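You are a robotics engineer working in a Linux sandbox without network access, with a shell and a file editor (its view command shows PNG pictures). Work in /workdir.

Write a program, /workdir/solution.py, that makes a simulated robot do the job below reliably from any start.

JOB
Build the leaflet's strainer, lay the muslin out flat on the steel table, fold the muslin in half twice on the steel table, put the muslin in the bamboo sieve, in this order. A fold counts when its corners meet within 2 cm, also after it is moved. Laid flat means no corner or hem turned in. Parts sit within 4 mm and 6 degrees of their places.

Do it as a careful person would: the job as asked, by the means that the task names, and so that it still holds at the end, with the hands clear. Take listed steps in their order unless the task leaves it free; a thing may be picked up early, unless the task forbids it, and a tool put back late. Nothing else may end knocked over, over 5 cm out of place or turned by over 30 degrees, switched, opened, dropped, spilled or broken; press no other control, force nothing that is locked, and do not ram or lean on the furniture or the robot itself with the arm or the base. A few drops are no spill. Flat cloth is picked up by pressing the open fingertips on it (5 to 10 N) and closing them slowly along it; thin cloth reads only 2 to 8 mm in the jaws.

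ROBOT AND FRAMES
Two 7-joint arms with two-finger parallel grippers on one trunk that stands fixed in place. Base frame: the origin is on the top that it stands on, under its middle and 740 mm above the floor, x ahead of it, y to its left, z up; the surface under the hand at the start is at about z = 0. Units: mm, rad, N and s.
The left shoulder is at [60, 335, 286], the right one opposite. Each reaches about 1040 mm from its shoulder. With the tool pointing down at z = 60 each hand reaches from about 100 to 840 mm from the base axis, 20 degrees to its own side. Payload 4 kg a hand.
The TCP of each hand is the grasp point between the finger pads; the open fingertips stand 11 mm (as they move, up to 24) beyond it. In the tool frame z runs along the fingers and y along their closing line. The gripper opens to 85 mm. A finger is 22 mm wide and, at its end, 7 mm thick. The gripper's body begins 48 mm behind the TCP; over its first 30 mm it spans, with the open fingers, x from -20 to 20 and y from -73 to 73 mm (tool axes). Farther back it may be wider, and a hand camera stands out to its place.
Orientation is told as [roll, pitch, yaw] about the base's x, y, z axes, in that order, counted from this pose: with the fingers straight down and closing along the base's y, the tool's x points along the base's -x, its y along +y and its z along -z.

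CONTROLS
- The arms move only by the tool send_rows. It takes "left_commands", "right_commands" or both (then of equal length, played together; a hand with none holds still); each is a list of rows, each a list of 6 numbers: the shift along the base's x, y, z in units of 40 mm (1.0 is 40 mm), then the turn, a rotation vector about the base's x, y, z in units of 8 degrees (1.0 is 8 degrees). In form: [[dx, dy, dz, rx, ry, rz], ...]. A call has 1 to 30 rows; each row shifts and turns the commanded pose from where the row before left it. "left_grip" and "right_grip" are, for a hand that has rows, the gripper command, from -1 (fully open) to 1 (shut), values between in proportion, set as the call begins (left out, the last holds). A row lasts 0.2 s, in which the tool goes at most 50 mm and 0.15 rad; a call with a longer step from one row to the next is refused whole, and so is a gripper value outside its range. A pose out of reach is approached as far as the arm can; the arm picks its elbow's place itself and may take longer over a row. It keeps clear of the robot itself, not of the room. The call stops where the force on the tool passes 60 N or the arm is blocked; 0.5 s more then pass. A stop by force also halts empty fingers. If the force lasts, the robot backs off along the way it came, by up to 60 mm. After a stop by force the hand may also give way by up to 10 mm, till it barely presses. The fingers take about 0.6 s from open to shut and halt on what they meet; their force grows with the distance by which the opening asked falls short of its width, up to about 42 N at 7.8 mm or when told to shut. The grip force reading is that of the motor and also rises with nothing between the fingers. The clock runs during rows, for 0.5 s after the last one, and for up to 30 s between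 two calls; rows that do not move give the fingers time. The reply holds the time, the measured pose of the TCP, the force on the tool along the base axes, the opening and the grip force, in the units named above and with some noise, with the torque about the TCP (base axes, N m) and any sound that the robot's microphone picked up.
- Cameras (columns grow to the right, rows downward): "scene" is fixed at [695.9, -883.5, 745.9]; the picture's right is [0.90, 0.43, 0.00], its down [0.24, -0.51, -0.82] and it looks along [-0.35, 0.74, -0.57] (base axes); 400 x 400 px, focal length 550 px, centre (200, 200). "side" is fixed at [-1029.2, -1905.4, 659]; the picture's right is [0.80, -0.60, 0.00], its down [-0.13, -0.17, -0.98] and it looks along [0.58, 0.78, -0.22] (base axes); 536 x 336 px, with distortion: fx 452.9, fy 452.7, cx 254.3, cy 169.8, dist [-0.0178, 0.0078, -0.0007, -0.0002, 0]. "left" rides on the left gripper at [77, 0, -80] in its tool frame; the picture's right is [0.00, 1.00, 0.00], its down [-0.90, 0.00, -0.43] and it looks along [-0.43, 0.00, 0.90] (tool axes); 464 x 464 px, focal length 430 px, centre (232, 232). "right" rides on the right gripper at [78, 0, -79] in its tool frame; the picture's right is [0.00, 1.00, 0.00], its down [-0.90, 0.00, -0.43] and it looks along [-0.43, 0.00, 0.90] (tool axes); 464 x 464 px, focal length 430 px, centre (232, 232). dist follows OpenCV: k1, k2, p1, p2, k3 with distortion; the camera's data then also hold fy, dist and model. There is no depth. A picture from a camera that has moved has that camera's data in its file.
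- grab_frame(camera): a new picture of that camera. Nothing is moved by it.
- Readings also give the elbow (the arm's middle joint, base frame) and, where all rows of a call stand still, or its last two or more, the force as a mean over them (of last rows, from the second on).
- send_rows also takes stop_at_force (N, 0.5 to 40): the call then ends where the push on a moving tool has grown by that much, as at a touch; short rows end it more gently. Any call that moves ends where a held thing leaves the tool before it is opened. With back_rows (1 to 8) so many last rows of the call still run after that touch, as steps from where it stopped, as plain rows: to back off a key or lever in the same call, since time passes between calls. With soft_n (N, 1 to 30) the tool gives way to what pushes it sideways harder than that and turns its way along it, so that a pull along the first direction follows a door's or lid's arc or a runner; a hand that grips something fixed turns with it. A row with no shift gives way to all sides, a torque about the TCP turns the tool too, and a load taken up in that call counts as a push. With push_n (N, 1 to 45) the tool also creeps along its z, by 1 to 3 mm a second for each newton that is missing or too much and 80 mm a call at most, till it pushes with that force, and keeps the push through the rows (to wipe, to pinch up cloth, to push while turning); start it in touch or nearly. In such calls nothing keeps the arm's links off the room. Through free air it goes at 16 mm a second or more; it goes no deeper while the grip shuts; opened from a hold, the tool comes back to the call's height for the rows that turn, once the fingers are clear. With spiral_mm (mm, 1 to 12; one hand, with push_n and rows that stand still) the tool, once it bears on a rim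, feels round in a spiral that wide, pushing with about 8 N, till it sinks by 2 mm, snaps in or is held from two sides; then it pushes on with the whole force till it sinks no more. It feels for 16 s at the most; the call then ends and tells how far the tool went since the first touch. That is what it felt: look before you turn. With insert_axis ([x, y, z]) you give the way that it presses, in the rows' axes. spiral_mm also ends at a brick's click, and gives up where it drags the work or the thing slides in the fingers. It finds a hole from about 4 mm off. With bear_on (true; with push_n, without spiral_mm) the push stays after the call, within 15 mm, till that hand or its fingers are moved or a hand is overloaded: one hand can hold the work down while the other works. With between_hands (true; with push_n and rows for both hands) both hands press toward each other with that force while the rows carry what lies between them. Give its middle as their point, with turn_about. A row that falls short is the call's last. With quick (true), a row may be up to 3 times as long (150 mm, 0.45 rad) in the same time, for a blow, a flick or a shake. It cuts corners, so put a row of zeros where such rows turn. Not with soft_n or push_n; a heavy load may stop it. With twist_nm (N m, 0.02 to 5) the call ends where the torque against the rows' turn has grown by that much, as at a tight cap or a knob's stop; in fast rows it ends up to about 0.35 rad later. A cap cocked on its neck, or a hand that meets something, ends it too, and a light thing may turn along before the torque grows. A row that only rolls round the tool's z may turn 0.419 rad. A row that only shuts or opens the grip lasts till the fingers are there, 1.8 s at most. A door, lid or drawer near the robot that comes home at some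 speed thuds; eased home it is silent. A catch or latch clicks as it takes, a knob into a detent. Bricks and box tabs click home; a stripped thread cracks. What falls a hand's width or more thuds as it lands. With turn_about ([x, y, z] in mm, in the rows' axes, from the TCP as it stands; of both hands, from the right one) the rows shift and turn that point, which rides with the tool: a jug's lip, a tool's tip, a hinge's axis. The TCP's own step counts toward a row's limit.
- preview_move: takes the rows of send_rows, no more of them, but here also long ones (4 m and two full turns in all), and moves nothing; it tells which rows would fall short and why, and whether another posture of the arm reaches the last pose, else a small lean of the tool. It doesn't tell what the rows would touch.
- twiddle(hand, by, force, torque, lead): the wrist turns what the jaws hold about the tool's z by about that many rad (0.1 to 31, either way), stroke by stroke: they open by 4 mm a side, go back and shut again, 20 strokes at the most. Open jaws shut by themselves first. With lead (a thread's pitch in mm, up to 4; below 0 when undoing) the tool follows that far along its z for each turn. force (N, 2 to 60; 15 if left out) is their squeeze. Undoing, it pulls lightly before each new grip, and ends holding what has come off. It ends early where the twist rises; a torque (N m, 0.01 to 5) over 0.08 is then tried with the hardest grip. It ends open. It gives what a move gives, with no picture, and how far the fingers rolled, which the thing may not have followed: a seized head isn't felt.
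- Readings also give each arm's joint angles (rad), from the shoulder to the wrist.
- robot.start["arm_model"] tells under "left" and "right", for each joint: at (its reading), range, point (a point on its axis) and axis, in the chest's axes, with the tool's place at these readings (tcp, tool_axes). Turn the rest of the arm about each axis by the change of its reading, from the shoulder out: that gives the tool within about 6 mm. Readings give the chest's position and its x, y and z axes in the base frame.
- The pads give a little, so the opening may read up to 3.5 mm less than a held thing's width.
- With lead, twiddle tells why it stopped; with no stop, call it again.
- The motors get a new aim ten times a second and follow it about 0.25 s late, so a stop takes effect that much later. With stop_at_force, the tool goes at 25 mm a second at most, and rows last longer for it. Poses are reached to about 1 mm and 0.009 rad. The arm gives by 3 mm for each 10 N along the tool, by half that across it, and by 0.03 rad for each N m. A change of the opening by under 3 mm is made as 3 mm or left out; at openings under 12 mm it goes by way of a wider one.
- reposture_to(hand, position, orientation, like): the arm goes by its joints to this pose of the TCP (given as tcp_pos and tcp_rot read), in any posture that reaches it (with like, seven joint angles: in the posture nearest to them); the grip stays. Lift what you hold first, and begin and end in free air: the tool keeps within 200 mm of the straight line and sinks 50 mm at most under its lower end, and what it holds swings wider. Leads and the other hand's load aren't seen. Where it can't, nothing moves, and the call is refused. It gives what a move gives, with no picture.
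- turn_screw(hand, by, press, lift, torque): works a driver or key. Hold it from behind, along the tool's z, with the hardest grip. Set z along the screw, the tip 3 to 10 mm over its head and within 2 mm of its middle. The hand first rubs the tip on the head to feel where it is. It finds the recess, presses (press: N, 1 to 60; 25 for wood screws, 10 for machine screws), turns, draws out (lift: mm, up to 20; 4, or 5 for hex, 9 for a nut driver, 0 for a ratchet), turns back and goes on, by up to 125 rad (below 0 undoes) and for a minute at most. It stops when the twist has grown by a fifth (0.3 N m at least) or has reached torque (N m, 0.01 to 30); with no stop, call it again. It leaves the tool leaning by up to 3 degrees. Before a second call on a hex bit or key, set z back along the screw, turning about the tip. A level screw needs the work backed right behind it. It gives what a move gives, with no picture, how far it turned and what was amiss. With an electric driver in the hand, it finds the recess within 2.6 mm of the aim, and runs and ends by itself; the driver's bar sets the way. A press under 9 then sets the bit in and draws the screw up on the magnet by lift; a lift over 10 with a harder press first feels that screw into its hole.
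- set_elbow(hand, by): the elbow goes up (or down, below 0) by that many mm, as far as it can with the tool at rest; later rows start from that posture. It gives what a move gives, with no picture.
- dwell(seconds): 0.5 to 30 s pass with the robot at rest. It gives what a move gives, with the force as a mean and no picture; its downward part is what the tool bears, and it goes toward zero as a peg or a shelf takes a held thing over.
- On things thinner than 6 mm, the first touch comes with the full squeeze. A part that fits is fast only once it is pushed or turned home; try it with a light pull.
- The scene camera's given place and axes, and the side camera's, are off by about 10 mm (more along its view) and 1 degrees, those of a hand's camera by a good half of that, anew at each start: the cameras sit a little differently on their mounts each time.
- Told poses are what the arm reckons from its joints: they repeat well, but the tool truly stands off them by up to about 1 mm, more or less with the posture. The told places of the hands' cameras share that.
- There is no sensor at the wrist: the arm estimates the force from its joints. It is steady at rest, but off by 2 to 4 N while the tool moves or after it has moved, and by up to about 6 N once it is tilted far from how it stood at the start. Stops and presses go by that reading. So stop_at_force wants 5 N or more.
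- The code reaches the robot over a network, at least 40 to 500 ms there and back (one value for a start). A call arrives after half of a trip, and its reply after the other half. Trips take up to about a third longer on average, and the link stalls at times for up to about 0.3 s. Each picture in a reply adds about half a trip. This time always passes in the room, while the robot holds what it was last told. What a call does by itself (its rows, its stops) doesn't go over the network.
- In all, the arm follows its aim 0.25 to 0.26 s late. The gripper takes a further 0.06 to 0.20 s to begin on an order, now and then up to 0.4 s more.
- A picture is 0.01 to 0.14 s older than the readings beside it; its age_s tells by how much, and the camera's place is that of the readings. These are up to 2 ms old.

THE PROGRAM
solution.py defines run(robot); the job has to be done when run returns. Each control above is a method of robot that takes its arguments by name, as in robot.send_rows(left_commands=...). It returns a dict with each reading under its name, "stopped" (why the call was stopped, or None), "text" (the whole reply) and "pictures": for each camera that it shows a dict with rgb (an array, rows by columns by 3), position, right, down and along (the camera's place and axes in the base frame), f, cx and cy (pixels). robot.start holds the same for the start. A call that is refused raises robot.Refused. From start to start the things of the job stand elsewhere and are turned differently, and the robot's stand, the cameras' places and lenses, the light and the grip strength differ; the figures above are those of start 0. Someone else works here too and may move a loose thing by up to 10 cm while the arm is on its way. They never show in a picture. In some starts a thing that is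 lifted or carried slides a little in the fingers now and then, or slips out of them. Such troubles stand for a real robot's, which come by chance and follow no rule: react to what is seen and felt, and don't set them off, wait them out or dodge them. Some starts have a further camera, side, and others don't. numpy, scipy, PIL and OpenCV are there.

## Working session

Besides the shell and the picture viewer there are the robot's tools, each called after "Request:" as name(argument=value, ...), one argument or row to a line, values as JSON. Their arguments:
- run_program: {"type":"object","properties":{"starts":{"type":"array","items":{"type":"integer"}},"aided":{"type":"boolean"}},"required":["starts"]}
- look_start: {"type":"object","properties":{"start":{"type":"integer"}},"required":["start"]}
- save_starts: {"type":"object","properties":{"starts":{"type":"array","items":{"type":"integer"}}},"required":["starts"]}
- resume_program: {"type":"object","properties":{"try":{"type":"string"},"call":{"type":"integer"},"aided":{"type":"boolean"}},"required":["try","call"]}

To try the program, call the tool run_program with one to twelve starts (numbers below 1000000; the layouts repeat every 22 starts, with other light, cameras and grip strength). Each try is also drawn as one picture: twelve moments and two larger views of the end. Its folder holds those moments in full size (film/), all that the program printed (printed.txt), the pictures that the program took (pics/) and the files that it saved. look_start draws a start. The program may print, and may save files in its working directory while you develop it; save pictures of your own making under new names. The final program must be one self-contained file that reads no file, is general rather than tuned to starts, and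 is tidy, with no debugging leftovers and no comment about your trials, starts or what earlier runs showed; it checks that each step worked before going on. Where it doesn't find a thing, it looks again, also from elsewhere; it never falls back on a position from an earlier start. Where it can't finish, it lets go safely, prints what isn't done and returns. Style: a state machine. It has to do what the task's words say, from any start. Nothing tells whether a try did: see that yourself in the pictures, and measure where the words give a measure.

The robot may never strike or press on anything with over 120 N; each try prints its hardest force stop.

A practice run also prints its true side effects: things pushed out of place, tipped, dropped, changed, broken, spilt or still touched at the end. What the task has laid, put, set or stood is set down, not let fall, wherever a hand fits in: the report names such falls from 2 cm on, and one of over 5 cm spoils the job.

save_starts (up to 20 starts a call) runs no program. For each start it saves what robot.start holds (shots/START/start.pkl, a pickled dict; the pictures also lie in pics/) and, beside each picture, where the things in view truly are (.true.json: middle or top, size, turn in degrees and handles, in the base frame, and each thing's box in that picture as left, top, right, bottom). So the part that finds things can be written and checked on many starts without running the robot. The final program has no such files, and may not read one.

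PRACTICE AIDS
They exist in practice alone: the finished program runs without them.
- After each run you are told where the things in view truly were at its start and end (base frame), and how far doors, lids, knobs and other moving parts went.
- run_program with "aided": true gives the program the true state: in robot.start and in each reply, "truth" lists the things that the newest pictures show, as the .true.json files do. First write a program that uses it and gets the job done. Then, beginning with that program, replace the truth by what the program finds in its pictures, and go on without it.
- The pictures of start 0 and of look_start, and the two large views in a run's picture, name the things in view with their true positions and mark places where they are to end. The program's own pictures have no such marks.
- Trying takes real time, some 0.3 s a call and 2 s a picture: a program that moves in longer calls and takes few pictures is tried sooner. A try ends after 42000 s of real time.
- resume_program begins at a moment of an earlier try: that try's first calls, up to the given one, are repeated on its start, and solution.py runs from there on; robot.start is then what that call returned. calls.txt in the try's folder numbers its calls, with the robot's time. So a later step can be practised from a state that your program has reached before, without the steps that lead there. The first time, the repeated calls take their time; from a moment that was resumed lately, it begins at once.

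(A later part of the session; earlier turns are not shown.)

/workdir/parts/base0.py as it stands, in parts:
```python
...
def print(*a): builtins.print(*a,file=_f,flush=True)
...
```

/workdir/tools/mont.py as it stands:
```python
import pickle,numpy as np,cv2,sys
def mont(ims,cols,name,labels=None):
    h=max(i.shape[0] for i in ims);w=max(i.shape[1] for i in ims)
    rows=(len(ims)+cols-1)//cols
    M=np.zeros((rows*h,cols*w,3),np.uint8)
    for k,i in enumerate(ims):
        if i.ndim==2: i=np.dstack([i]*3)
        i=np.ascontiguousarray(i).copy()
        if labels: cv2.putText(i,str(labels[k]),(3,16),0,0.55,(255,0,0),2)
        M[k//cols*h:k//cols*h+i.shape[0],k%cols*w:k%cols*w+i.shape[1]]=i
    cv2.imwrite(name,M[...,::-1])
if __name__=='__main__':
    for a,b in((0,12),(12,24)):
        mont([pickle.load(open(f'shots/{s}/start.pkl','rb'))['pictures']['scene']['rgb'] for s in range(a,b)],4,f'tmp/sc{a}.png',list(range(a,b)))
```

Request:
run_program(
  starts=[83,84,85,86,87,88,90,91,92,93,94,95],
  aided=true,
)

```text
start 83: the program ran to its end; ended at 596 s after 281 calls; force stops 0; side effects: none; picture: runs/048_start83/film.png
truly, at the start (base frame, mm): sieve batten middle [459.0, 315.0, 13.0], turned -89.0 degrees; sieve batten middle [530.0, 196.0, 13.0], turned 91.0 degrees; bamboo sieve middle [251.0, 209.0, 21.0], turned -94.0 degrees; muslin middle [312.0, -73.0, 16.0], its own corners [[433.0, -80.0, 6.0], [370.0, -16.0, 1.0], [218.0, -80.0, 1.0], [323.0, -198.0, 1.0]], 25% lying open; steel table top [320.0, -4.0, 0.0], turned 90.0 degrees; bamboo sieve top [251.0, 209.0, 4.0], turned 86.0 degrees; light switch rocker middle [735.0, 200.0, 453.0], turned to 7.0 degrees (shut -7.0, open 7.0); strainer leaflet middle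 [593.0, -169.0, 133.0], turned -86.0 degrees; blue syrup pan middle [340.0, -320.0, 38.0], turned 0.0 degrees
truly, at the end (base frame, mm): sieve batten middle [340.0, -265.0, 79.0], turned 0.0 degrees; sieve batten middle [341.0, -375.0, 79.0], turned 180.0 degrees; bamboo sieve middle [340.0, -319.0, 104.0], turned -90.0 degrees; muslin middle [341.0, -316.0, 91.0], its own corners [[414.0, -239.0, 88.0], [399.0, -248.0, 98.0], [418.0, -242.0, 90.0], [405.0, -253.0, 89.0]], 25% lying open; steel table top [320.0, -4.0, 0.0], turned 90.0 degrees; bamboo sieve top [340.0, -319.0, 87.0], turned -180.0 degrees; blue syrup pan middle [340.0, -320.0, 38.0], turned 0.0 degrees; strainer leaflet middle [593.0, -169.0, 133.0], turned -86.0 degrees; light switch rocker middle [735.0, 200.0, 453.0], turned to 7.0 degrees (shut -7.0, open 7.0)
truly, parts that move: light switch rocker turns from -7 (shut) to 7 (open) degrees: 7 at the start, 7 to 7 on the way, 7 at the end
Done.

start 84: the program ran to its end; ended at 1052 s after 434 calls; force stops 0; side effects: none; picture: runs/048_start84/film.png
truly, at the start (base frame, mm): sieve batten middle [399.0, 202.0, 13.0], turned -76.0 degrees; sieve batten middle [537.0, 227.0, 13.0], turned -94.0 degrees; bamboo sieve middle [209.0, 152.0, 21.0], turned 5.0 degrees; muslin middle [268.0, -90.0, 17.0], its own corners [[367.0, -131.0, 3.0], [345.0, -59.0, 1.0], [178.0, -75.0, 1.0], [214.0, -183.0, 1.0]], 23% lying open; steel table top [320.0, -54.0, 0.0], turned 90.0 degrees; bamboo sieve top [209.0, 152.0, 4.0], turned -175.0 degrees; strainer leaflet middle [599.0, -168.0, 133.0], turned -94.0 degrees; light switch rocker middle [734.0, 150.0, 453.0], turned to 7.0 degrees (shut -7.0, open 7.0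); blue syrup pan middle [340.0, -370.0, 38.0], turned 0.0 degrees
truly, at the end (base frame, mm): sieve batten middle [341.0, -425.0, 79.0], turned 0.0 degrees; sieve batten middle [340.0, -315.0, 79.0], turned 180.0 degrees; bamboo sieve middle [341.0, -369.0, 104.0], turned 0.0 degrees; muslin middle [322.0, 267.0, 5.0], its own corners [[294.0, 370.0, 2.0], [305.0, 363.0, 21.0], [328.0, 354.0, 6.0], [278.0, 370.0, 1.0]], 28% lying open; steel table top [320.0, -54.0, 0.0], turned 90.0 degrees; bamboo sieve top [341.0, -369.0, 87.0], turned -180.0 degrees; blue syrup pan middle [340.0, -370.0, 38.0], turned 0.0 degrees; strainer leaflet middle [599.0, -168.0, 133.0], turned -94.0 degrees
truly, parts that move: light switch rocker turns from -7 (shut) to 7 (open) degrees: 7 at the start, 7 to 7 on the way, 7 at the end
ADD_BATTEN: stopped in row 5 (left hand): the held thing left the tool; the commanded pose is now the measured one
TURN_OVER: the muslin is not between the fingers
Not done: putting the muslin in the sieve.

start 85: the program ran to its end; ended at 607 s after 281 calls; force stops 0; side effects: none; picture: runs/048_start85/film.png
truly, at the start (base frame, mm): sieve batten middle [437.0, 232.0, 13.0], turned -98.0 degrees; sieve batten middle [608.0, 234.0, 13.0], turned -107.0 degrees; bamboo sieve middle [257.0, 243.0, 21.0], turned -105.0 degrees; muslin middle [359.0, 0.0, 13.0], its own corners [[474.0, -48.0, 1.0], [431.0, 48.0, 1.0], [294.0, 5.0, 7.0], [302.0, -107.0, 1.0]], 28% lying open; steel table top [320.0, -4.0, 0.0], turned 90.0 degrees; bamboo sieve top [257.0, 243.0, 4.0], turned 75.0 degrees; strainer leaflet middle [587.0, -141.0, 133.0], turned -87.0 degrees; blue syrup pan middle [340.0, -320.0, 38.0], turned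 0.0 degrees; light switch rocker middle [734.0, 200.0, 453.0], turned to 7.0 degrees (shut -7.0, open 7.0)
truly, at the end (base frame, mm): sieve batten middle [341.0, -375.0, 79.0], turned -180.0 degrees; sieve batten middle [340.0, -265.0, 79.0], turned -180.0 degrees; bamboo sieve middle [341.0, -319.0, 104.0], turned -90.0 degrees; muslin middle [323.0, -342.0, 98.0], its own corners [[273.0, -246.0, 88.0], [289.0, -232.0, 91.0], [241.0, -350.0, 98.0], [241.0, -359.0, 109.0]], 22% lying open; steel table top [320.0, -4.0, 0.0], turned 90.0 degrees; bamboo sieve top [341.0, -319.0, 87.0], turned -180.0 degrees; blue syrup pan middle [340.0, -320.0, 38.0], turned 0.0 degrees; strainer leaflet middle [587.0, -141.0, 133.0], turned -87.0 degrees; light switch rocker middle [734.0, 200.0, 453.0], turned to 7.0 degrees (shut -7.0, open 7.0)
truly, parts that move: light switch rocker turns from -7 (shut) to 7 (open) degrees: 7 at the start, 7 to 7 on the way, 7 at the end
ADD_BATTEN: stopped in row 5 (left hand): the held thing left the tool; the commanded pose is now the measured one
TURN_OVER: the muslin is not between the fingers
Done.

start 86: the program ran to its end; ended at 621 s after 280 calls; force stops 0; side effects: none; picture: runs/048_start86/film.png
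truly, at the start (base frame, mm): sieve batten middle [379.0, 173.0, 13.0], turned -89.0 degrees; sieve batten middle [500.0, 260.0, 13.0], turned -119.0 degrees; bamboo sieve middle [156.0, 148.0, 21.0], turned 91.0 degrees; muslin middle [295.0, -52.0, 15.0], its own corners [[404.0, -29.0, 12.0], [305.0, 64.0, 10.0], [294.0, -114.0, 29.0], [330.0, -192.0, 1.0]], 24% lying open; steel table top [270.0, -54.0, 0.0], turned 90.0 degrees; bamboo sieve top [156.0, 148.0, 4.0], turned -89.0 degrees; strainer leaflet middle [538.0, -112.0, 133.0], turned -87.0 degrees; blue syrup pan middle [290.0, -370.0, 38.0], turned 0.0 degrees
truly, at the end (base frame, mm): sieve batten middle [291.0, -425.0, 79.0], turned 0.0 degrees; sieve batten middle [291.0, -315.0, 79.0], turned 180.0 degrees; bamboo sieve middle [292.0, -369.0, 104.0], turned 90.0 degrees; muslin middle [292.0, -351.0, 102.0], its own corners [[312.0, -431.0, 91.0], [254.0, -436.0, 102.0], [318.0, -289.0, 88.0], [253.0, -312.0, 88.0]], 20% lying open; steel table top [270.0, -54.0, 0.0], turned 90.0 degrees; bamboo sieve top [292.0, -369.0, 87.0], turned 180.0 degrees; blue syrup pan middle [290.0, -370.0, 38.0], turned 0.0 degrees; strainer leaflet middle [538.0, -112.0, 133.0], turned -87.0 degrees
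TURN_OVER: the muslin is not between the fingers
STOW: the folded muslin is out of reach
Done.

start 87: the program ran to its end; ended at 1145 s after 634 calls; force stops 0; side effects: none; picture: runs/048_start87/film.png
truly, at the start (base frame, mm): sieve batten middle [617.0, 275.0, 13.0], turned -107.0 degrees; sieve batten middle [465.0, 232.0, 13.0], turned -97.0 degrees; bamboo sieve middle [263.0, 221.0, 21.0], turned 10.0 degrees; muslin middle [279.0, -47.0, 15.0], its own corners [[398.0, -53.0, 1.0], [326.0, 3.0, 2.0], [189.0, -74.0, 1.0], [226.0, -156.0, 1.0]], 25% lying open; steel table top [320.0, -4.0, 0.0], turned 90.0 degrees; strainer leaflet middle [619.0, -98.0, 133.0], turned -88.0 degrees; blue syrup pan middle [340.0, -320.0, 38.0], turned 0.0 degrees; light switch rocker middle [735.0, 200.0, 453.0], turned to 7.0 degrees (shut -7.0, open 7.0)
truly, at the end (base frame, mm): sieve batten middle [341.0, -265.0, 79.0], turned 180.0 degrees; sieve batten middle [341.0, -375.0, 79.0], turned 0.0 degrees; bamboo sieve middle [341.0, -320.0, 104.0], turned 0.0 degrees; muslin middle [331.0, -262.0, 89.0], its own corners [[248.0, -202.0, 18.0], [279.0, -211.0, 25.0], [290.0, -400.0, 98.0], [293.0, -373.0, 118.0]], 25% lying open; steel table top [320.0, -4.0, 0.0], turned 90.0 degrees; bamboo sieve top [341.0, -320.0, 87.0], turned 180.0 degrees; blue syrup pan middle [340.0, -320.0, 38.0], turned 0.0 degrees; light switch rocker middle [735.0, 200.0, 453.0], turned to 7.0 degrees (shut -7.0, open 7.0)
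truly, parts that move: light switch rocker turns from -7 (shut) to 7 (open) degrees: 7 at the start, 7 to 7 on the way, 7 at the end
SPREAD: the muslin is not between the fingers
FOLD: the muslin is not between the fingers
INSPECT: the pan is not where it was
INSPECT: the pan is not where it was
INSPECT: the pan is not where it was
INSPECT: the pan is not where it was
INSPECT: the pan is not where it was
INSPECT: the pan is not where it was
INSPECT: the pan is not where it was
INSPECT: the pan is not where it was
INSPECT: the pan is not where it was
INSPECT: the pan is not where it was
INSPECT: the pan is not where it was
INSPECT: the pan is not where it was
INSPECT: the pan is not where it was
INSPECT: the pan is not where it was
INSPECT: the pan is not where it was
INSPECT: the pan is not where it was
INSPECT: the pan is not where it was
INSPECT: the pan is not where it was
INSPECT: the pan is not where it was
INSPECT: the pan is not where it was
INSPECT: the pan is not where it was
INSPECT: the pan is not where it was
INSPECT: the pan is not where it was
INSPECT: the pan is not where it was
INSPECT: the pan is not where it was
INSPECT: the pan is not where it was
INSPECT: the pan is not where it was
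INSPECT: the pan is not where it was
INSPECT: the pan is not where it was
INSPECT: the pan is not where it was
INSPECT: the pan is not where it was
INSPECT: the pan is not where it was
Not done: putting the muslin in the sieve.

start 88: the program ran to its end; ended at 882 s after 399 calls; force stops 0; side effects: none; picture: runs/048_start88/film.png
truly, at the start (base frame, mm): sieve batten middle [520.0, 203.0, 13.0], turned -94.0 degrees; sieve batten middle [342.0, 234.0, 13.0], turned -103.0 degrees; bamboo sieve middle [162.0, 147.0, 21.0], turned 3.0 degrees; muslin middle [270.0, -79.0, 14.0], its own corners [[385.0, -82.0, 1.0], [323.0, -18.0, 2.0], [193.0, -106.0, 1.0], [182.0, -171.0, 1.0]], 24% lying open; steel table top [320.0, -54.0, 0.0], turned 90.0 degrees; bamboo sieve top [162.0, 147.0, 4.0], turned -177.0 degrees; light switch rocker middle [734.0, 150.0, 453.0], turned to 7.0 degrees (shut -7.0, open 7.0); strainer leaflet middle [612.0, -175.0, 133.0], turned -95.0 degrees; blue syrup pan middle [340.0, -370.0, 38.0], turned 0.0 degrees
truly, at the end (base frame, mm): sieve batten middle [340.0, -315.0, 79.0], turned 0.0 degrees; sieve batten middle [340.0, -425.0, 79.0], turned -180.0 degrees; bamboo sieve middle [340.0, -370.0, 104.0], turned 0.0 degrees; muslin middle [355.0, -376.0, 96.0], its own corners [[421.0, -417.0, 89.0], [433.0, -324.0, 87.0], [264.0, -442.0, 88.0], [273.0, -458.0, 91.0]], 24% lying open; steel table top [320.0, -54.0, 0.0], turned 90.0 degrees; bamboo sieve top [340.0, -370.0, 87.0], turned 180.0 degrees; blue syrup pan middle [340.0, -370.0, 38.0], turned 0.0 degrees; strainer leaflet middle [612.0, -175.0, 133.0], turned -95.0 degrees; light switch rocker middle [734.0, 150.0, 453.0], turned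 to 7.0 degrees (shut -7.0, open 7.0)
truly, parts that move: light switch rocker turns from -7 (shut) to 7 (open) degrees: 7 at the start, 7 to 7 on the way, 7 at the end
ADD_BATTEN: the batten is not between the fingers
TURN_OVER: the muslin is not between the fingers
TURN_OVER: the muslin is not between the fingers
Done.

start 90: the program ran to its end; ended at 497 s after 259 calls; force stops 0; side effects: none; picture: runs/048_start90/film.png
truly, at the start (base frame, mm): sieve batten middle [411.0, 174.0, 13.0], turned -99.0 degrees; sieve batten middle [571.0, 226.0, 13.0], turned -63.0 degrees; bamboo sieve middle [206.0, 151.0, 21.0], turned -90.0 degrees; muslin middle [327.0, -89.0, 14.0], its own corners [[438.0, -74.0, 1.0], [353.0, -16.0, 1.0], [257.0, -122.0, 2.0], [345.0, -202.0, 2.0]], 23% lying open; bamboo sieve top [206.0, 151.0, 4.0], turned 90.0 degrees; strainer leaflet middle [595.0, -177.0, 133.0], turned -95.0 degrees; blue syrup pan middle [340.0, -370.0, 38.0], turned 0.0 degrees; light switch rocker middle [734.0, 150.0, 453.0], turned to 7.0 degrees (shut -7.0, open 7.0)
truly, at the end (base frame, mm): sieve batten middle [340.0, -425.0, 79.0], turned 180.0 degrees; sieve batten middle [340.0, -314.0, 79.0], turned 0.0 degrees; bamboo sieve middle [340.0, -370.0, 104.0], turned -90.0 degrees; muslin middle [335.0, -378.0, 95.0], its own corners [[371.0, -280.0, 92.0], [410.0, -306.0, 102.0], [405.0, -307.0, 88.0], [415.0, -329.0, 90.0]], 26% lying open; steel table top [320.0, -54.0, 0.0], turned 90.0 degrees; bamboo sieve top [340.0, -370.0, 87.0], turned -180.0 degrees; blue syrup pan middle [340.0, -370.0, 38.0], turned 0.0 degrees; strainer leaflet middle [595.0, -177.0, 133.0], turned -95.0 degrees; light switch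 rocker middle [734.0, 150.0, 453.0], turned to 7.0 degrees (shut -7.0, open 7.0)
truly, parts that move: light switch rocker turns from -7 (shut) to 7 (open) degrees: 7 at the start, 7 to 7 on the way, 7 at the end
ADD_BATTEN: the batten is not between the fingers
Done.

start 91: the program ran to its end; ended at 710 s after 336 calls; force stops 0; side effects: none; picture: runs/048_start91/film.png
truly, at the start (base frame, mm): sieve batten middle [441.0, 201.0, 13.0], turned -97.0 degrees; sieve batten middle [594.0, 263.0, 13.0], turned -97.0 degrees; bamboo sieve middle [253.0, 229.0, 21.0], turned 81.0 degrees; muslin middle [241.0, -55.0, 17.0], its own corners [[346.0, -100.0, 1.0], [317.0, -1.0, 1.0], [139.0, -34.0, 1.0], [206.0, -158.0, 1.0]], 23% lying open; steel table top [320.0, -54.0, 0.0], turned 90.0 degrees; bamboo sieve top [253.0, 229.0, 4.0], turned -99.0 degrees; strainer leaflet middle [590.0, -122.0, 133.0], turned -89.0 degrees; light switch rocker middle [734.0, 150.0, 453.0], turned to 7.0 degrees (shut -7.0, open 7.0); blue syrup pan middle [340.0, -370.0, 38.0], turned 0.0 degrees
truly, at the end (base frame, mm): sieve batten middle [340.0, -425.0, 79.0], turned -180.0 degrees; sieve batten middle [340.0, -315.0, 79.0], turned -180.0 degrees; bamboo sieve middle [340.0, -369.0, 104.0], turned 90.0 degrees; muslin middle [382.0, -41.0, 4.0], its own corners [[447.0, -129.0, 5.0], [453.0, -139.0, 9.0], [458.0, -138.0, 1.0], [450.0, 102.0, 6.0]], 35% lying open; steel table top [320.0, -54.0, 0.0], turned 90.0 degrees; bamboo sieve top [340.0, -369.0, 87.0], turned 180.0 degrees; blue syrup pan middle [340.0, -370.0, 38.0], turned 0.0 degrees; strainer leaflet middle [592.0, -122.0, 133.0], turned -89.0 degrees
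truly, parts that move: light switch rocker turns from -7 (shut) to 7 (open) degrees: 7 at the start, 7 to 7 on the way, 7 at the end
ASSESS: the left hand fell short of its place
STOW: the folded muslin is out of reach
STOW: the folded muslin is out of reach
STOW: the folded muslin is out of reach
STOW: the folded muslin is out of reach
Not done: putting the muslin in the sieve.

start 92: the program ran to its end; ended at 1178 s after 407 calls; force stops 0; side effects: none; picture: runs/048_start92/film.png
truly, at the start (base frame, mm): sieve batten middle [460.0, 294.0, 13.0], turned -87.0 degrees; sieve batten middle [596.0, 264.0, 13.0], turned -66.0 degrees; bamboo sieve middle [284.0, 243.0, 21.0], turned 165.0 degrees; muslin middle [324.0, -47.0, 14.0], its own corners [[443.0, -45.0, 1.0], [369.0, 4.0, 1.0], [231.0, -73.0, 1.0], [270.0, -164.0, 1.0]], 26% lying open; steel table top [320.0, -4.0, 0.0], turned 90.0 degrees; bamboo sieve top [284.0, 243.0, 4.0], turned -15.0 degrees; light switch rocker middle [734.0, 200.0, 453.0], turned to 7.0 degrees (shut -7.0, open 7.0); strainer leaflet middle [591.0, -132.0, 133.0], turned -88.0 degrees; blue syrup pan middle [340.0, -320.0, 38.0], turned 0.0 degrees
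truly, at the end (base frame, mm): sieve batten middle [339.0, -375.0, 79.0], turned 0.0 degrees; sieve batten middle [340.0, -265.0, 79.0], turned 0.0 degrees; bamboo sieve middle [340.0, -319.0, 104.0], turned -180.0 degrees; muslin middle [258.0, 159.0, 2.0], its own corners [[253.0, -57.0, 1.0], [43.0, 165.0, 1.0], [271.0, 371.0, 14.0], [437.0, 156.0, 1.0]], 95% lying open; steel table top [320.0, -4.0, 0.0], turned 90.0 degrees; bamboo sieve top [340.0, -319.0, 87.0], turned -180.0 degrees; blue syrup pan middle [340.0, -320.0, 38.0], turned 0.0 degrees; light switch rocker middle [734.0, 200.0, 453.0], turned to 7.0 degrees (shut -7.0, open 7.0); strainer leaflet middle [591.0, -132.0, 133.0], turned -88.0 degrees
truly, parts that move: light switch rocker turns from -7 (shut) to 7 (open) degrees: 7 at the start, 7 to 7 on the way, 7 at the end
Not done: laying the muslin out flat, folding the muslin twice, putting the muslin in the sieve.

start 93: the program ran to its end; ended at 951 s after 349 calls; force stops 0; side effects: none; picture: runs/048_start93/film.png
truly, at the start (base frame, mm): sieve batten middle [433.0, 271.0, 13.0], turned -93.0 degrees; sieve batten middle [573.0, 263.0, 13.0], turned -107.0 degrees; bamboo sieve middle [277.0, 225.0, 21.0], turned 8.0 degrees; muslin middle [345.0, -60.0, 15.0], its own corners [[461.0, -95.0, 3.0], [402.0, -29.0, 1.0], [254.0, -65.0, 1.0], [276.0, -157.0, 1.0]], 25% lying open; steel table top [320.0, -4.0, 0.0], turned 90.0 degrees; bamboo sieve top [277.0, 225.0, 4.0], turned -172.0 degrees; strainer leaflet middle [576.0, -129.0, 133.0], turned -91.0 degrees; light switch rocker middle [735.0, 200.0, 453.0], turned to 7.0 degrees (shut -7.0, open 7.0); blue syrup pan middle [340.0, -320.0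, 38.0], turned 0.0 degrees
truly, at the end (base frame, mm): sieve batten middle [340.0, -375.0, 79.0], turned 0.0 degrees; sieve batten middle [339.0, -264.0, 79.0], turned -180.0 degrees; bamboo sieve middle [340.0, -319.0, 104.0], turned 0.0 degrees; muslin middle [269.0, 46.0, 4.0], its own corners [[425.0, 56.0, 7.0], [228.0, -59.0, 2.0], [266.0, -69.0, 4.0], [274.0, -78.0, 1.0]], 36% lying open; steel table top [320.0, -4.0, 0.0], turned 90.0 degrees; bamboo sieve top [340.0, -319.0, 87.0], turned -180.0 degrees; blue syrup pan middle [340.0, -319.0, 38.0], turned 0.0 degrees; light switch rocker middle [735.0, 200.0, 453.0], turned to 7.0 degrees (shut -7.0, open 7.0); strainer leaflet middle [576.0, -129.0, 133.0], turned -91.0 degrees
truly, parts that move: light switch rocker turns from -7 (shut) to 7 (open) degrees: 7 at the start, 7 to 7 on the way, 7 at the end
TURN_OVER: stopped in row 2 (right hand): the held thing left the tool; the commanded pose is now the measured one
STOW: the folded muslin is out of reach
STOW: the folded muslin is out of reach
STOW: the folded muslin is out of reach
STOW: the folded muslin is out of reach
STOW: the folded muslin is out of reach
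STOW: the folded muslin is out of reach
STOW: the folded muslin is out of reach
STOW: the folded muslin is out of reach
Not done: putting the muslin in the sieve.

start 94: the program ran to its end; ended at 1459 s after 763 calls; force stops 0; side effects: none; picture: runs/048_start94/film.png
truly, at the start (base frame, mm): sieve batten middle [459.0, 272.0, 13.0], turned -90.0 degrees; sieve batten middle [621.0, 278.0, 13.0], turned -93.0 degrees; bamboo sieve middle [248.0, 205.0, 21.0], turned 9.0 degrees; muslin middle [382.0, -44.0, 13.0], its own corners [[496.0, -64.0, 1.0], [445.0, 15.0, 2.0], [317.0, -115.0, 1.0], [361.0, -145.0, 1.0]], 23% lying open; bamboo sieve top [248.0, 205.0, 4.0], turned -171.0 degrees; strainer leaflet middle [612.0, -137.0, 133.0], turned -88.0 degrees; light switch rocker middle [734.0, 200.0, 453.0], turned to 7.0 degrees (shut -7.0, open 7.0); blue syrup pan middle [340.0, -320.0, 38.0], turned 0.0 degrees
truly, at the end (base frame, mm): sieve batten middle [340.0, -375.0, 79.0], turned 0.0 degrees; sieve batten middle [341.0, -265.0, 79.0], turned 180.0 degrees; bamboo sieve middle [340.0, -320.0, 104.0], turned 0.0 degrees; muslin middle [364.0, -232.0, 82.0], its own corners [[392.0, -222.0, 27.0], [372.0, -393.0, 88.0], [397.0, -193.0, 62.0], [437.0, -131.0, 1.0]], 25% lying open; steel table top [320.0, -4.0, 0.0], turned 90.0 degrees; bamboo sieve top [340.0, -320.0, 87.0], turned 180.0 degrees; blue syrup pan middle [340.0, -320.0, 38.0], turned 0.0 degrees; light switch rocker middle [734.0, 200.0, 453.0], turned to 7.0 degrees (shut -7.0, open 7.0); strainer leaflet middle [612.0, -137.0, 133.0], turned -88.0 degrees
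truly, parts that move: light switch rocker turns from -7 (shut) to 7 (open) degrees: 7 at the start, 7 to 7 on the way, 7 at the end
TURN_OVER: the muslin is not between the fingers
FOLD: stopped in row 4 (right hand): the held thing left the tool; the commanded pose is now the measured one
INSPECT: the pan is not where it was
INSPECT: the pan is not where it was
INSPECT: the pan is not where it was
INSPECT: the pan is not where it was
INSPECT: the pan is not where it was
INSPECT: the pan is not where it was
INSPECT: the pan is not where it was
INSPECT: the pan is not where it was
INSPECT: the pan is not where it was
INSPECT: the pan is not where it was
INSPECT: the pan is not where it was
INSPECT: the pan is not where it was
INSPECT: the pan is not where it was
INSPECT: the pan is not where it was
INSPECT: the pan is not where it was
INSPECT: the pan is not where it was
INSPECT: the pan is not where it was
INSPECT: the pan is not where it was
INSPECT: the pan is not where it was
INSPECT: the pan is not where it was
INSPECT: the pan is not where it was
INSPECT: the pan is not where it was
INSPECT: the pan is not where it was
INSPECT: the pan is not where it was
INSPECT: the pan is not where it was
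INSPECT: the pan is not where it was
INSPECT: the pan is not where it was
INSPECT: the pan is not where it was
INSPECT: the pan is not where it was
INSPECT: the pan is not where it was
INSPECT: the pan is not where it was
INSPECT: the pan is not where it was
Not done: putting the muslin in the sieve.

start 95: the program ran to its end; ended at 642 s after 330 calls; force stops 0; side effects: none; picture: runs/048_start95/film.png
truly, at the start (base frame, mm): sieve batten middle [473.0, 302.0, 13.0], turned -90.0 degrees; sieve batten middle [592.0, 279.0, 13.0], turned 89.0 degrees; bamboo sieve middle [295.0, 264.0, 21.0], turned 170.0 degrees; muslin middle [302.0, -28.0, 11.0], its own corners [[416.0, -55.0, 1.0], [366.0, 20.0, 2.0], [212.0, -26.0, 1.0], [192.0, -157.0, 1.0]], 30% lying open; steel table top [320.0, -4.0, 0.0], turned 90.0 degrees; bamboo sieve top [295.0, 264.0, 4.0], turned -10.0 degrees; strainer leaflet middle [593.0, -94.0, 133.0], turned -91.0 degrees; blue syrup pan middle [340.0, -320.0, 38.0], turned 0.0 degrees
truly, at the end (base frame, mm): sieve batten middle [340.0, -375.0, 79.0], turned 0.0 degrees; sieve batten middle [340.0, -266.0, 79.0], turned 0.0 degrees; bamboo sieve middle [341.0, -319.0, 104.0], turned -180.0 degrees; muslin middle [370.0, -292.0, 101.0], its own corners [[253.0, -246.0, 93.0], [265.0, -250.0, 90.0], [487.0, -211.0, 61.0], [409.0, -185.0, 128.0]], 33% lying open; steel table top [320.0, -4.0, 0.0], turned 90.0 degrees; bamboo sieve top [341.0, -319.0, 87.0], turned -180.0 degrees; blue syrup pan middle [340.0, -320.0, 38.0], turned 0.0 degrees
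SPREAD: the muslin is not between the fingers
FOLD: stopped in row 3 (right hand): the held thing left the tool; the commanded pose is now the measured one
VERIFY: the muslin does not lie wholly in the sieve
ASSESS: the muslin is not in view on the table
ASSESS: the muslin is not in view on the table
ASSESS: the muslin is not in view on the table
ASSESS: the muslin is not in view on the table
ASSESS: the muslin is not in view on the table
Not done: putting the muslin in the sieve.
```

```bash
cd /workdir; cat > tools/fs.py <<'EOF'
# fold summary of a run
import sys,glob,re
for d in sorted(glob.glob(f'/workdir/runs/{sys.argv[1]}*')):
    L=open(d+'/log.txt').read().split('\n'); s='== '+d[-11:]
    for l in L:
        n=l[1:].split(' ')[0]; b=re.sub(r'\s+',' ',l.split('] ',1)[-1])
        if b.startswith('VAR'): s+=' '+re.sub("[{}':,]",'',b[4:])
        elif b.startswith('STATE') and b[6:] in ('TURN_OVER','FOLD','STOW'): print(s); s=f' {n} '+b[6:8]
        elif b.startswith('STATE') and b[6:] in ('SPREAD','SMOOTH','SHIFT'): s+=' '+b[6:8]
        elif b.startswith('FOLD'): s+=b[5]
        elif b.startswith('rel'): s+=' |'+b[4:].replace(') ',')')
        elif b.startswith('pinched'): s+=' w'+b[9:-1].replace(' ','')
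        elif b.startswith('UNREA'): s+=' sX'
        elif b.startswith('LOOK'):
            m=re.findall(r'\[([^\[\]]*)\]',b); t=[int(x) for x in m[-1].split(',')] if ',' in m[-1] else []
            s+=f' L{b.split()[2]}'+(str([x for x in t if x<200]).replace(' ','') if float(b.split()[2])<.56 and ' FO' in s else '')
        elif b.startswith('END'): s+=' END '+re.findall(r'\[([^\[\]]*)\]',b)[-1].replace(' ','')
        elif b.startswith('SETBACK') and 'pan is' not in b: s+=' !'+b[-22:]
    print(s)
EOF
python3 tools/fs.py 048 | grep -v 'ST !.*out of reach'
```

```text
== 048_start83 on 1 one 70 S 0 L0.23 SP w2.1,2.1 L0.42 SP w8.0,2.4 L0.52 SP w1.8,2.1 L0.95 SM L0.96
 201 FO0 |b l2(-7,23,1)r3(-3,29,18) w1.8,1.8 |u l1(20,31,1)l2(16,32,19)r0(27,40,1)r3(12,18,2) |s l1(20,32,1)l2(25,32,13)r0(28,41,1)r3(16,21,2) L0.49[13,23]
 228 FO1 |b l1(-7,68,1)l2(-8,73,13) w2.4 |u l0(31,77,1)l1(13,68,20)l2(33,70,18)l3(13,68,2) |s l0(30,77,1)l1(12,65,21)l2(32,70,18)l3(12,69,1) w2.4 |c l0(32,76,1)l1(14,65,7)l2(36,72,1)l3(16,63,1) L0.25[6,7,20,21,22,23]
 258 ST |b w2.8 END 5,12,17,17,20,21
== 048_start84 on 1 one 40 S 0 !s now the measured one L0.21 SP w2.4,2.4 L0.68 SP w1.5,1.5 L0.95 SM L0.96 SM L0.72 SP w2.0,2.0 L0.94 SM L0.94
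 269 TU |b r0(7,39,1)l3(27,1,1) w0.0,1.5 !ot between the fingers L0.93 SM L0.95 SM L0.95
 332 TU |b r1(26,-2,1)l0(-7,33,1) w1.2,1.5 |u r1(-16,-0,3)l0(12,29,7) |s r1(-9,-0,10)l0(10,34,7) L0.97 SM L0.98
 378 FO0 |b l0(-5,28,6)r1(8,17,24) w1.5,1.5 |u l0(17,15,20)l3(16,35,14)r1(18,29,6)r2(18,26,6) |s l0(25,23,11)l3(15,37,8)r1(21,30,4)r2(21,25,5) L0.49[4,18]
 405 FO1 |b r1(-3,36,4)r2(1,36,5) w2.0 |u r0(36,28,7)r1(15,33,25)r2(11,38,16)r3(48,16,6) |s r0(44,31,2)r1(32,34,22)r2(20,43,9)r3(56,20,1) w2.7 |c r0(43,38,2)r1(30,41,21)r2(7,50,6)r3(54,28,1)
== 048_start85 on 1 one 40 S 2 !s now the measured one L0.26 SP w2.1,1.5 L0.72
 158 TU |b l2(2,32,5)r1(1,33,1) w0.0,1.1 !ot between the fingers L0.72
 172 TU |b l2(-1,32,1)r1(-4,32,1) w1.5,1.5 |u l2(25,28,1)r1(-7,29,21) |s l2(26,35,1)r1(11,29,18) L0.94 SM L0.95
 208 FO0 |b r1(1,23,18)l2(-6,35,1) w1.5,1.5 |u r0(24,32,7)r1(15,28,4)l2(21,31,11)l3(23,34,12) |s r0(25,33,8)r1(17,31,3)l2(19,32,11)l3(21,35,11) L0.49[4,10]
 235 FO1 |b l0(-6,44,8)l1(-3,36,3) w2.9 |u l0(21,39,24)l1(23,29,21)l2(25,40,12)l3(27,43,12) |s l0(24,47,9)l1(28,32,11)l2(23,42,9)l3(26,45,9) L0.24[3,4,6,10,13,16]
 257 ST |b r0(-27,50,9)r1(-31,35,11)r2(-27,44,9)r3(-29,48,9) w2.9 END 14,21,109,119,128,137
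== 048_start86 on 1 one 70 S 1 L0.23 SP w4.0,2.0 L0.82
 138 TU |b r2(-2,34,3)l1(-3,32,1) w0.0,1.2 !ot between the fingers L0.84 SP w2.0,2.0 L0.95 SM L0.95
 182 FO0 |b r0(1,29,7)l3(2,30,1) w2.8,1.6 |u r0(13,28,19)r1(30,24,2)l2(27,25,1)l3(0,25,17) |s r0(12,32,12)r1(28,25,2)l2(42,30,2)l3(22,28,16) L0.48[20,24]
 212 FO1 |b r0(-7,63,12)r1(1,78,2) w2.0 |u r0(39,62,25)r1(-20,73,32)r2(30,71,3)r3(26,52,16) |s r0(40,65,9)r1(-8,68,41)r2(30,70,3)r3(27,54,9) L0.24[13,16,17,50,54,58]
 251 ST |b r0(-31,13,9)r1(18,13,40)r2(-21,18,3)r3(-19,2,9) w2.8,4.0 END 59,69,125,133,142,161
== 048_start87 on 1 one 40 S 2 L0.23 SP w0.0,0.0 !ot between the fingers L0.26 SP w2.7,2.0 L0.74
 143 TU |b r2(-1,33,1)l1(1,34,1) w1.2,1.5 |u r2(21,24,12)l1(10,36,8) |s r2(22,27,9)l1(9,35,10) L0.92 SM L0.96
 196 FO0 |b r1(-3,26,10)l2(-3,31,9) w2.0,1.5 |u r0(27,28,8)r1(19,17,7)l2(9,26,5)l3(22,30,5) |s r0(28,28,7)r1(22,20,3)l2(14,25,4)l3(21,30,1) L0.49[10,11]
 225 FO1 |b r2(15,34,4)r3(9,41,1) w0.0 !ot between the fingers L0.49[9,11]
 238 FO1 |b r2(4,33,3)r3(0,41,1) w2.0 |u r0(34,42,8)r1(25,37,3)r2(18,30,18)r3(-11,21,30) |s r0(34,41,8)r1(25,36,3)r2(18,27,18)r3(16,30,24) L0.25[7,11,19,23,24,26]
 260 ST |b l0(-27,49,8)l1(-19,43,3)l2(-12,33,18)l3(-10,36,24) w3.2
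== 048_start88 on 1 one 70 S 1 !ot between the fingers L0.22 SP w2.3,2.7 L0.65
 154 TU |b l3(10,28,16)r2(-4,35,1) w0.0,1.5 !ot between the fingers L0.72
 168 TU |b l3(-5,32,1)r2(-11,30,1) w0.0,2.3 !ot between the fingers L0.81
 182 TU |b l3(-4,33,1)r2(-19,31,1) w1.5,2.3 |u l3(20,35,4)r2(32,43,16) |s l3(37,49,1)r2(66,37,15) L0.9 SM L0.9 SM L0.89 SM L0.9
 286 TU |b l3(-3,33,2)r0(8,-4,1) w1.5,1.1 |u l3(13,31,16)r0(9,59,3) |s l3(23,29,7)r0(8,58,3) L0.95 SM L0.96
 323 FO0 |b r0(-2,23,2)l3(-13,31,7) w1.5,1.5 |u r0(10,26,2)r1(19,21,1)l2(45,33,3)l3(13,22,32) |s r0(10,28,2)r1(20,22,1)l2(46,35,3)l3(38,30,8) L0.49[10,11]
 350 FO1 |b l2(-9,69,3)l3(-3,62,8) w1.9 |u l0(29,63,1)l1(22,72,1)l2(6,59,22)l3(23,49,4) |s l0(27,62,2)l1(20,70,1)l2(8,57,22)l3(22,51,7) L0.25[11,12,20,22,28,28]
 372 ST |b l0(-38,8,2)l1(-31,17,1)l2(-19,4,22)l3(-33,-2,7) w3.4,1.9 END 19,94,154,159,206,209
== 048_start90 on 1 one 40 S 0 !ot between the fingers L0.22 SP w1.5,1.5 L0.76
 155 TU |b r2(0,34,1)l1(2,32,1) w1.1,1.5 |u r2(13,27,5)l1(-9,19,20) |s r2(21,37,5)l1(18,28,14) L0.97
 178 FO0 |b l1(-1,30,14)r2(-9,26,5) w1.1,1.5 |u l0(39,21,1)l1(27,25,2)r2(15,22,6)r3(21,30,10) |s l0(39,18,1)l1(27,25,1)r2(16,25,5)r3(21,31,8) L0.49[9,13]
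 205 FO1 |b l0(1,45,1)l1(-5,33,1) w2.0 |u l0(7,32,23)l1(17,27,17)l2(41,29,6)l3(46,33,8) |s l0(8,37,17)l1(24,26,16)l2(40,30,6)l3(45,33,8) w2.9 |c l0(8,38,12)l1(18,31,15)l2(40,32,4)l3(46,35,5) L0.26[6,13,25,30,34,39]
 236 ST |b w2.4 END 15,24,26,44,48,66
== 048_start91 on 1 one 40 S 0 L0.21 SP w2.9,2.0 L0.5 SP w2.3,2.0 L0.38 SP w1.6,2.3 !ell short of its place L0.75
 167 TU |b r1(-0,35,5)l0(7,32,1) w1.6,1.6 |u r1(9,33,1)l0(18,31,4) |s r1(8,36,1)l0(18,38,1) L0.92 SM L0.95 SM L0.96
 218 FO0 |b l0(-3,33,1)r1(-4,28,1) w1.6,1.6 |u l0(19,33,14)l3(15,30,3)r1(17,14,19)r2(28,28,1) |s l0(18,33,15)l3(11,26,1)r1(17,19,19)r2(29,34,1) L0.48[17,26]
 245 FO1 |b r0(-4,38,15)r3(2,31,1) w7.2 |u r0(15,31,15)r1(16,33,16)r2(27,40,1) |s r0(19,32,14)r1(19,35,16)r2(31,42,1) w3.6 |c r0(15,35,6)r1(25,40,8)r2(26,44,1) L0.33[9,11,15]
== 048_start92 on 1 one 70 S 1 L0.25 SP w4.8,2.0 L0.62 SP w1.6,1.6 L0.96 SM L0.96
 168 TU |b l0(-3,27,1)r3(-9,23,3) w0.8,1.6 |u l0(13,24,2)r3(8,23,16) |s l0(12,27,3)r3(16,27,13) L0.95 SM L0.96 SM L0.31 SP w1.6,2.0 L0.69 SP w2.4,1.6 L0.76 SM L0.75 SM L0.79 SM L0.82 SM L0.95 SM
== 048_start93 on 1 one 70 S 1 L0.23 SP w1.6,2.0 L0.76
 129 TU |b r2(2,32,1)l1(1,34,1) w3.2,1.2 !s now the measured one L0.77
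 147 TU |b r2(-4,32,1)l1(-6,33,1) w1.2,1.6 |u r2(6,36,5)l1(29,30,6) |s r2(16,47,2)l1(30,20,2) L0.96
 170 FO0 |b l1(-18,22,2)r2(-4,26,2) w2.0,1.6 |u l0(45,15,5)l1(8,20,21)r2(7,24,5)r3(19,29,1) |s l0(45,13,5)l1(22,24,12)r2(8,23,5)r3(18,28,1) L0.51[12,26]
 197 FO1 |b l0(3,73,5)l1(-4,49,12) w1.6 |u l1(20,22,6)l2(26,63,5)l3(30,75,1) |s l1(40,17,2)l2(29,60,4)l3(34,71,1) L0.34[13,44,54,198,198]
== 048_start94 on 1 one 0 S 2 L0.22 SP w1.9,1.6 L0.55 SP w1.9,2.5 L0.64 SP w2.8,1.9 L0.79 SP w1.9,1.9 L0.91 SM L0.93 SM L0.86
 235 TU |b l3(34,36,2)r2(5,26,1) w0.3,1.6 !ot between the fingers L0.89 SM L0.93 SM L0.93 SM L0.93
 330 FO0 |b r1(14,14,1)l0(-3,31,1) w1.6,1.6 |u r1(-0,18,14)r2(33,32,1)l0(5,28,18)l3(27,23,1) |s r1(13,18,19)r2(43,34,1)l0(5,30,13)l3(29,25,1) L0.48[27,38]
 357 FO1 |b r1(11,-2,19)r2(-7,26,1) w4.0,1.9 |u r0(46,4,16)r1(-3,-5,27)r3(36,28,1) !s now the measured one L0.25[6,27,29,192,198,198]
 387 ST |b l0(-34,28,4)l1(-30,24,5)l3(-20,51,0) w1.6
== 048_start95 on 1 one 70 S 1 L0.27 SP w2.0,0.0 !ot between the fingers L0.29 SP w4.0,2.4 L0.79
 146 TU |b l2(-1,33,1)r1(-1,33,1) w0.8,1.2 |u l2(25,22,13)r1(18,31,21) |s l2(26,26,8)r1(24,31,20) L0.94 SM L0.96 SM L0.96
 194 FO0 |b l3(4,21,15)r0(-2,29,6) w1.6,1.6 |u l2(33,27,8)l3(23,19,7)r0(14,28,15)r1(13,29,15) !s now the measured one L0.49[5,10]
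 220 FO1 |b l0(-3,69,11)l1(-2,64,13) w2.8 |u l0(30,58,19)l1(-37,30,24)l2(27,79,3)l3(23,71,3) |s l0(30,63,20)l1(24,61,19)l2(26,78,3)l3(25,70,2) L0.25[6,8,19,20,23,23]
 243 ST |b l0(-31,7,20)l1(-24,6,19)l2(-26,23,3)l3(-26,14,2) w2.8,3.6 END 13,106,162,171,227,239 !ie wholly in the sieve !t in view on the table !t in view on the table !t in view on the table !t in view on the table !t in view on the table
```

```bash
cd /workdir; for s in 83 84 85 87 88 90 93 95; do echo == $s; awk '/STATE FOLD/{on=1} /STATE ASSESS/{on=0} on' runs/048_start$s/log.txt | grep -E 'hems|FOLD [01]|rel u' | sed -e 's/ t[0-9]* r[0-9]*\]//' -e 's/[()]//g' -e 's/hems//' -e 's/\(\.[0-9]\)[0-9]/\1/g' -e 's/  */ /g' -e 's/rel u.*/\n/' | tr '\n' ' ' | sed 's/\[[0-9]* FOLD/\n&/g'; echo; done; cat tools/pk.py
```

```text
== 83

[201 FOLD 0 [2.3, 2.3, inf, 2.1] [[240.1, -18. , 2. ], [240.1, -6. , 2. ]] [[240., -6., -20.], [240., 0., -20.]] [204 [-0.5, 0.6] [-0.5, -2.1] [211 [nan, nan] [-0.8, -11.1] [214 [2.7, -0.5] [] [219   
[228 FOLD 1 [2.0, 2.0] [[147.4, 0. , 3. ]] [[150.8, 0. , -20. ]] [230 [-0.8] [4.8] [236 [nan] [0.9] [238 [-1.7] [] [242   
== 84

[378 FOLD 0 [2.1, 2.1, 0.1, 2.3] [[134.4, -12. , -2. ], [134.4, 0. , -2. ]] [[134.7, -6. , 20. ], [134.7, -0. , 8. ]] [381 [1.2, 2.1] [0.9, -0.9] [388 [nan, nan] [6.6, 6.2] [391 [-7.7, 2.8] [] [396   
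[405 FOLD 1 [2.0, 2.0] [[226.4, -6. , -3. ]] [[227.7, 6. , 14. ]] [407 [0.9] [0.5] [413 [nan] [-8.7] [415 [6.3] [14.0] [419   
== 85

[208 FOLD 0 [2.8, 2.1, 2.4, 2.2] [[147.7, 6. , 2. ], [147.7, -6. , 2. ]] [[150.1, 0. , -26. ], [150.1, -12. , -20. ]] [211 [0.6, -2.6] [4.5, -1.2] [218 [nan, nan] [4.5, -8.4] [221 [2.8, 4.9e-14] [] [226   
[235 FOLD 1 [2.6, 2.3] [[57.6, -0. , 3. ]] [[ 59.7, -12. , 4. ]] [237 [0.9] [5.7] [243 [nan] [4.2] [245 [-3.5] [] [249   
== 87

[196 FOLD 0 [inf, 2.2, 0.2, 2.3] [[357.3, 6. , -2. ], [177.3, -18. , 2. ]] [[356.9, 0. , 2. ], [176.9, -6. , -14. ]] [200 [-0.8, 1.2] [1.4] [207 [nan, nan] [-0.5, -0.6] [210 [-0.8, -3.2] [] [215   
[225 FOLD 1 [2.0, 2.0] [[267.8, -6. , 3. ]] [[263.4, -6. , -20. ]] [227 [18.3] [-3.6] 
[238 FOLD 1 [2.0, 2.0] [[267.8, -6. , 3. ]] [[263.3, -6. , -20. ]] [240 [10.5] [-3.9] [246 [nan] [-2.1] [248 [-3.5] [] [252   
== 88

[323 FOLD 0 [0.3, 2.0, 2.1, 2.0] [[224.7, 0. , -2. ], [224.7, 0. , -2. ]] [[222.3, -6. , 2. ], [222.3, -12. , 14. ]] [326 [-1.1, 2.1] [-4.4, -4.2] [333 [nan, nan] [-6.2, -5.4] [336 [0.9, 11.2] [3.8] [341   
[350 FOLD 1 [2.0, 2.0] [[140.9, 0. , 3. ]] [[139.1, -6. , -20. ]] [352 [0.9] [] [358 [nan] [-0.3] [360 [-1.7] [] [364   
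== 90

[178 FOLD 0 [2.4, 2.1, 0.2, 2.0] [[45.9, 12. , -2. ], [225.9, -12. , 2. ]] [[51.7, 6. , 20. ], [225.7, -6. , -20. ]] [181 [-0.8, -0.2] [1.7] [188 [nan, nan] [0.9, 5.6] [191 [6.9, 3.9] [-9.4] [196   
[205 FOLD 1 [2.0, 2.0] [[131.5, 0. , 3. ]] [[133.2, -0. , -20. ]] [207 [0.3] [2.7] [213 [nan] [6.0] [215 [2.8] [-0.5] [219   
== 93

[170 FOLD 0 [3.3, 5.7, 0.5, 2.4] [[240.5, -24. , 2. ], [240.5, -18. , 2. ]] [[242.4, -6. , -20. ], [242.4, -6. , -20. ]] [173 [-4.1, -0.8] [4.2, 6.2] [180 [nan, nan] [-0.2, 7.4] [183 [18.9, -0.2] [-10.7] [188   
[197 FOLD 1 [2.0, 2.0] [[143.6, 0. , 3. ]] [[145.9, 0. , -20. ]] [199 [-0.5] [2.7] [205 [nan] [0.9] [207 [1.8] [] [211   
== 95

[194 FOLD 0 [2.3, 2.6, inf, 2.3] [[151.7, -6. , -2. ], [151.7, 0. , -2. ]] [[152.1, -6. , 20. ], [152.1, 6. , -4. ]] [197 [1.8, 2.4] [3.6, -1.2] [204 [nan, nan] [0.6, -3.3] [207 [8.1, -4.1] [1.0] [212   
[220 FOLD 1 [2.3, 2.2] [[236.9, -6. , -3. ]] [[234.3, -24. , 8. ]] [222 [1.2] [] [228 [nan] [] [230 [-8.3] [] [234   
import sys,pickle,cv2,numpy as np,glob,os
sys.path.insert(0,'tools')
from mont import mont
cols=int(sys.argv[1]); sc=float(sys.argv[2]); names=sys.argv[3:]
ims=[]
for n in names:
    r=pickle.load(open(n,'rb'))
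    cam,p=list(r['pictures'].items())[0]
    im=cv2.resize(p['rgb'],None,fx=sc,fy=sc,interpolation=cv2.INTER_CUBIC if sc>1 else cv2.INTER_AREA)
    for t in r.get('truth') or []:
        for i,c in enumerate(t.get('own_corners',[])):
            d=np.array(c)-p['position']; z=d@p['along']
            if z>0: cv2.circle(im,(int(sc*(p['cx']+p['f']*(d@p['right'])/z)),int(sc*(p['cy']+p['f']*(d@p['down'])/z))),4,[(255,0,0),(0,200,0),(0,0,255),(255,0,255)][i],1)
    if cam in('left','right'): im=im[::-1,::-1]
    ims.append(im)
mont(ims,cols,'tmp/v.png',[n.split('/')[-2][-7:]+' '+os.path.basename(n)[:-4] for n in names])
```

```bash
cd /workdir; R=runs/048_start; f(){ for n in $2 $(($2+4)) $(($2+9)); do echo $R$1/p$n.pkl; done; }; python3 tools/pk.py 6 0.62 $(f 83 238) $(f 84 415) $(f 85 245) $(f 87 248) $(f 88 360) $(f 90 215) $(f 95 230) $(f 86 222)
```

```text
(no output)
```

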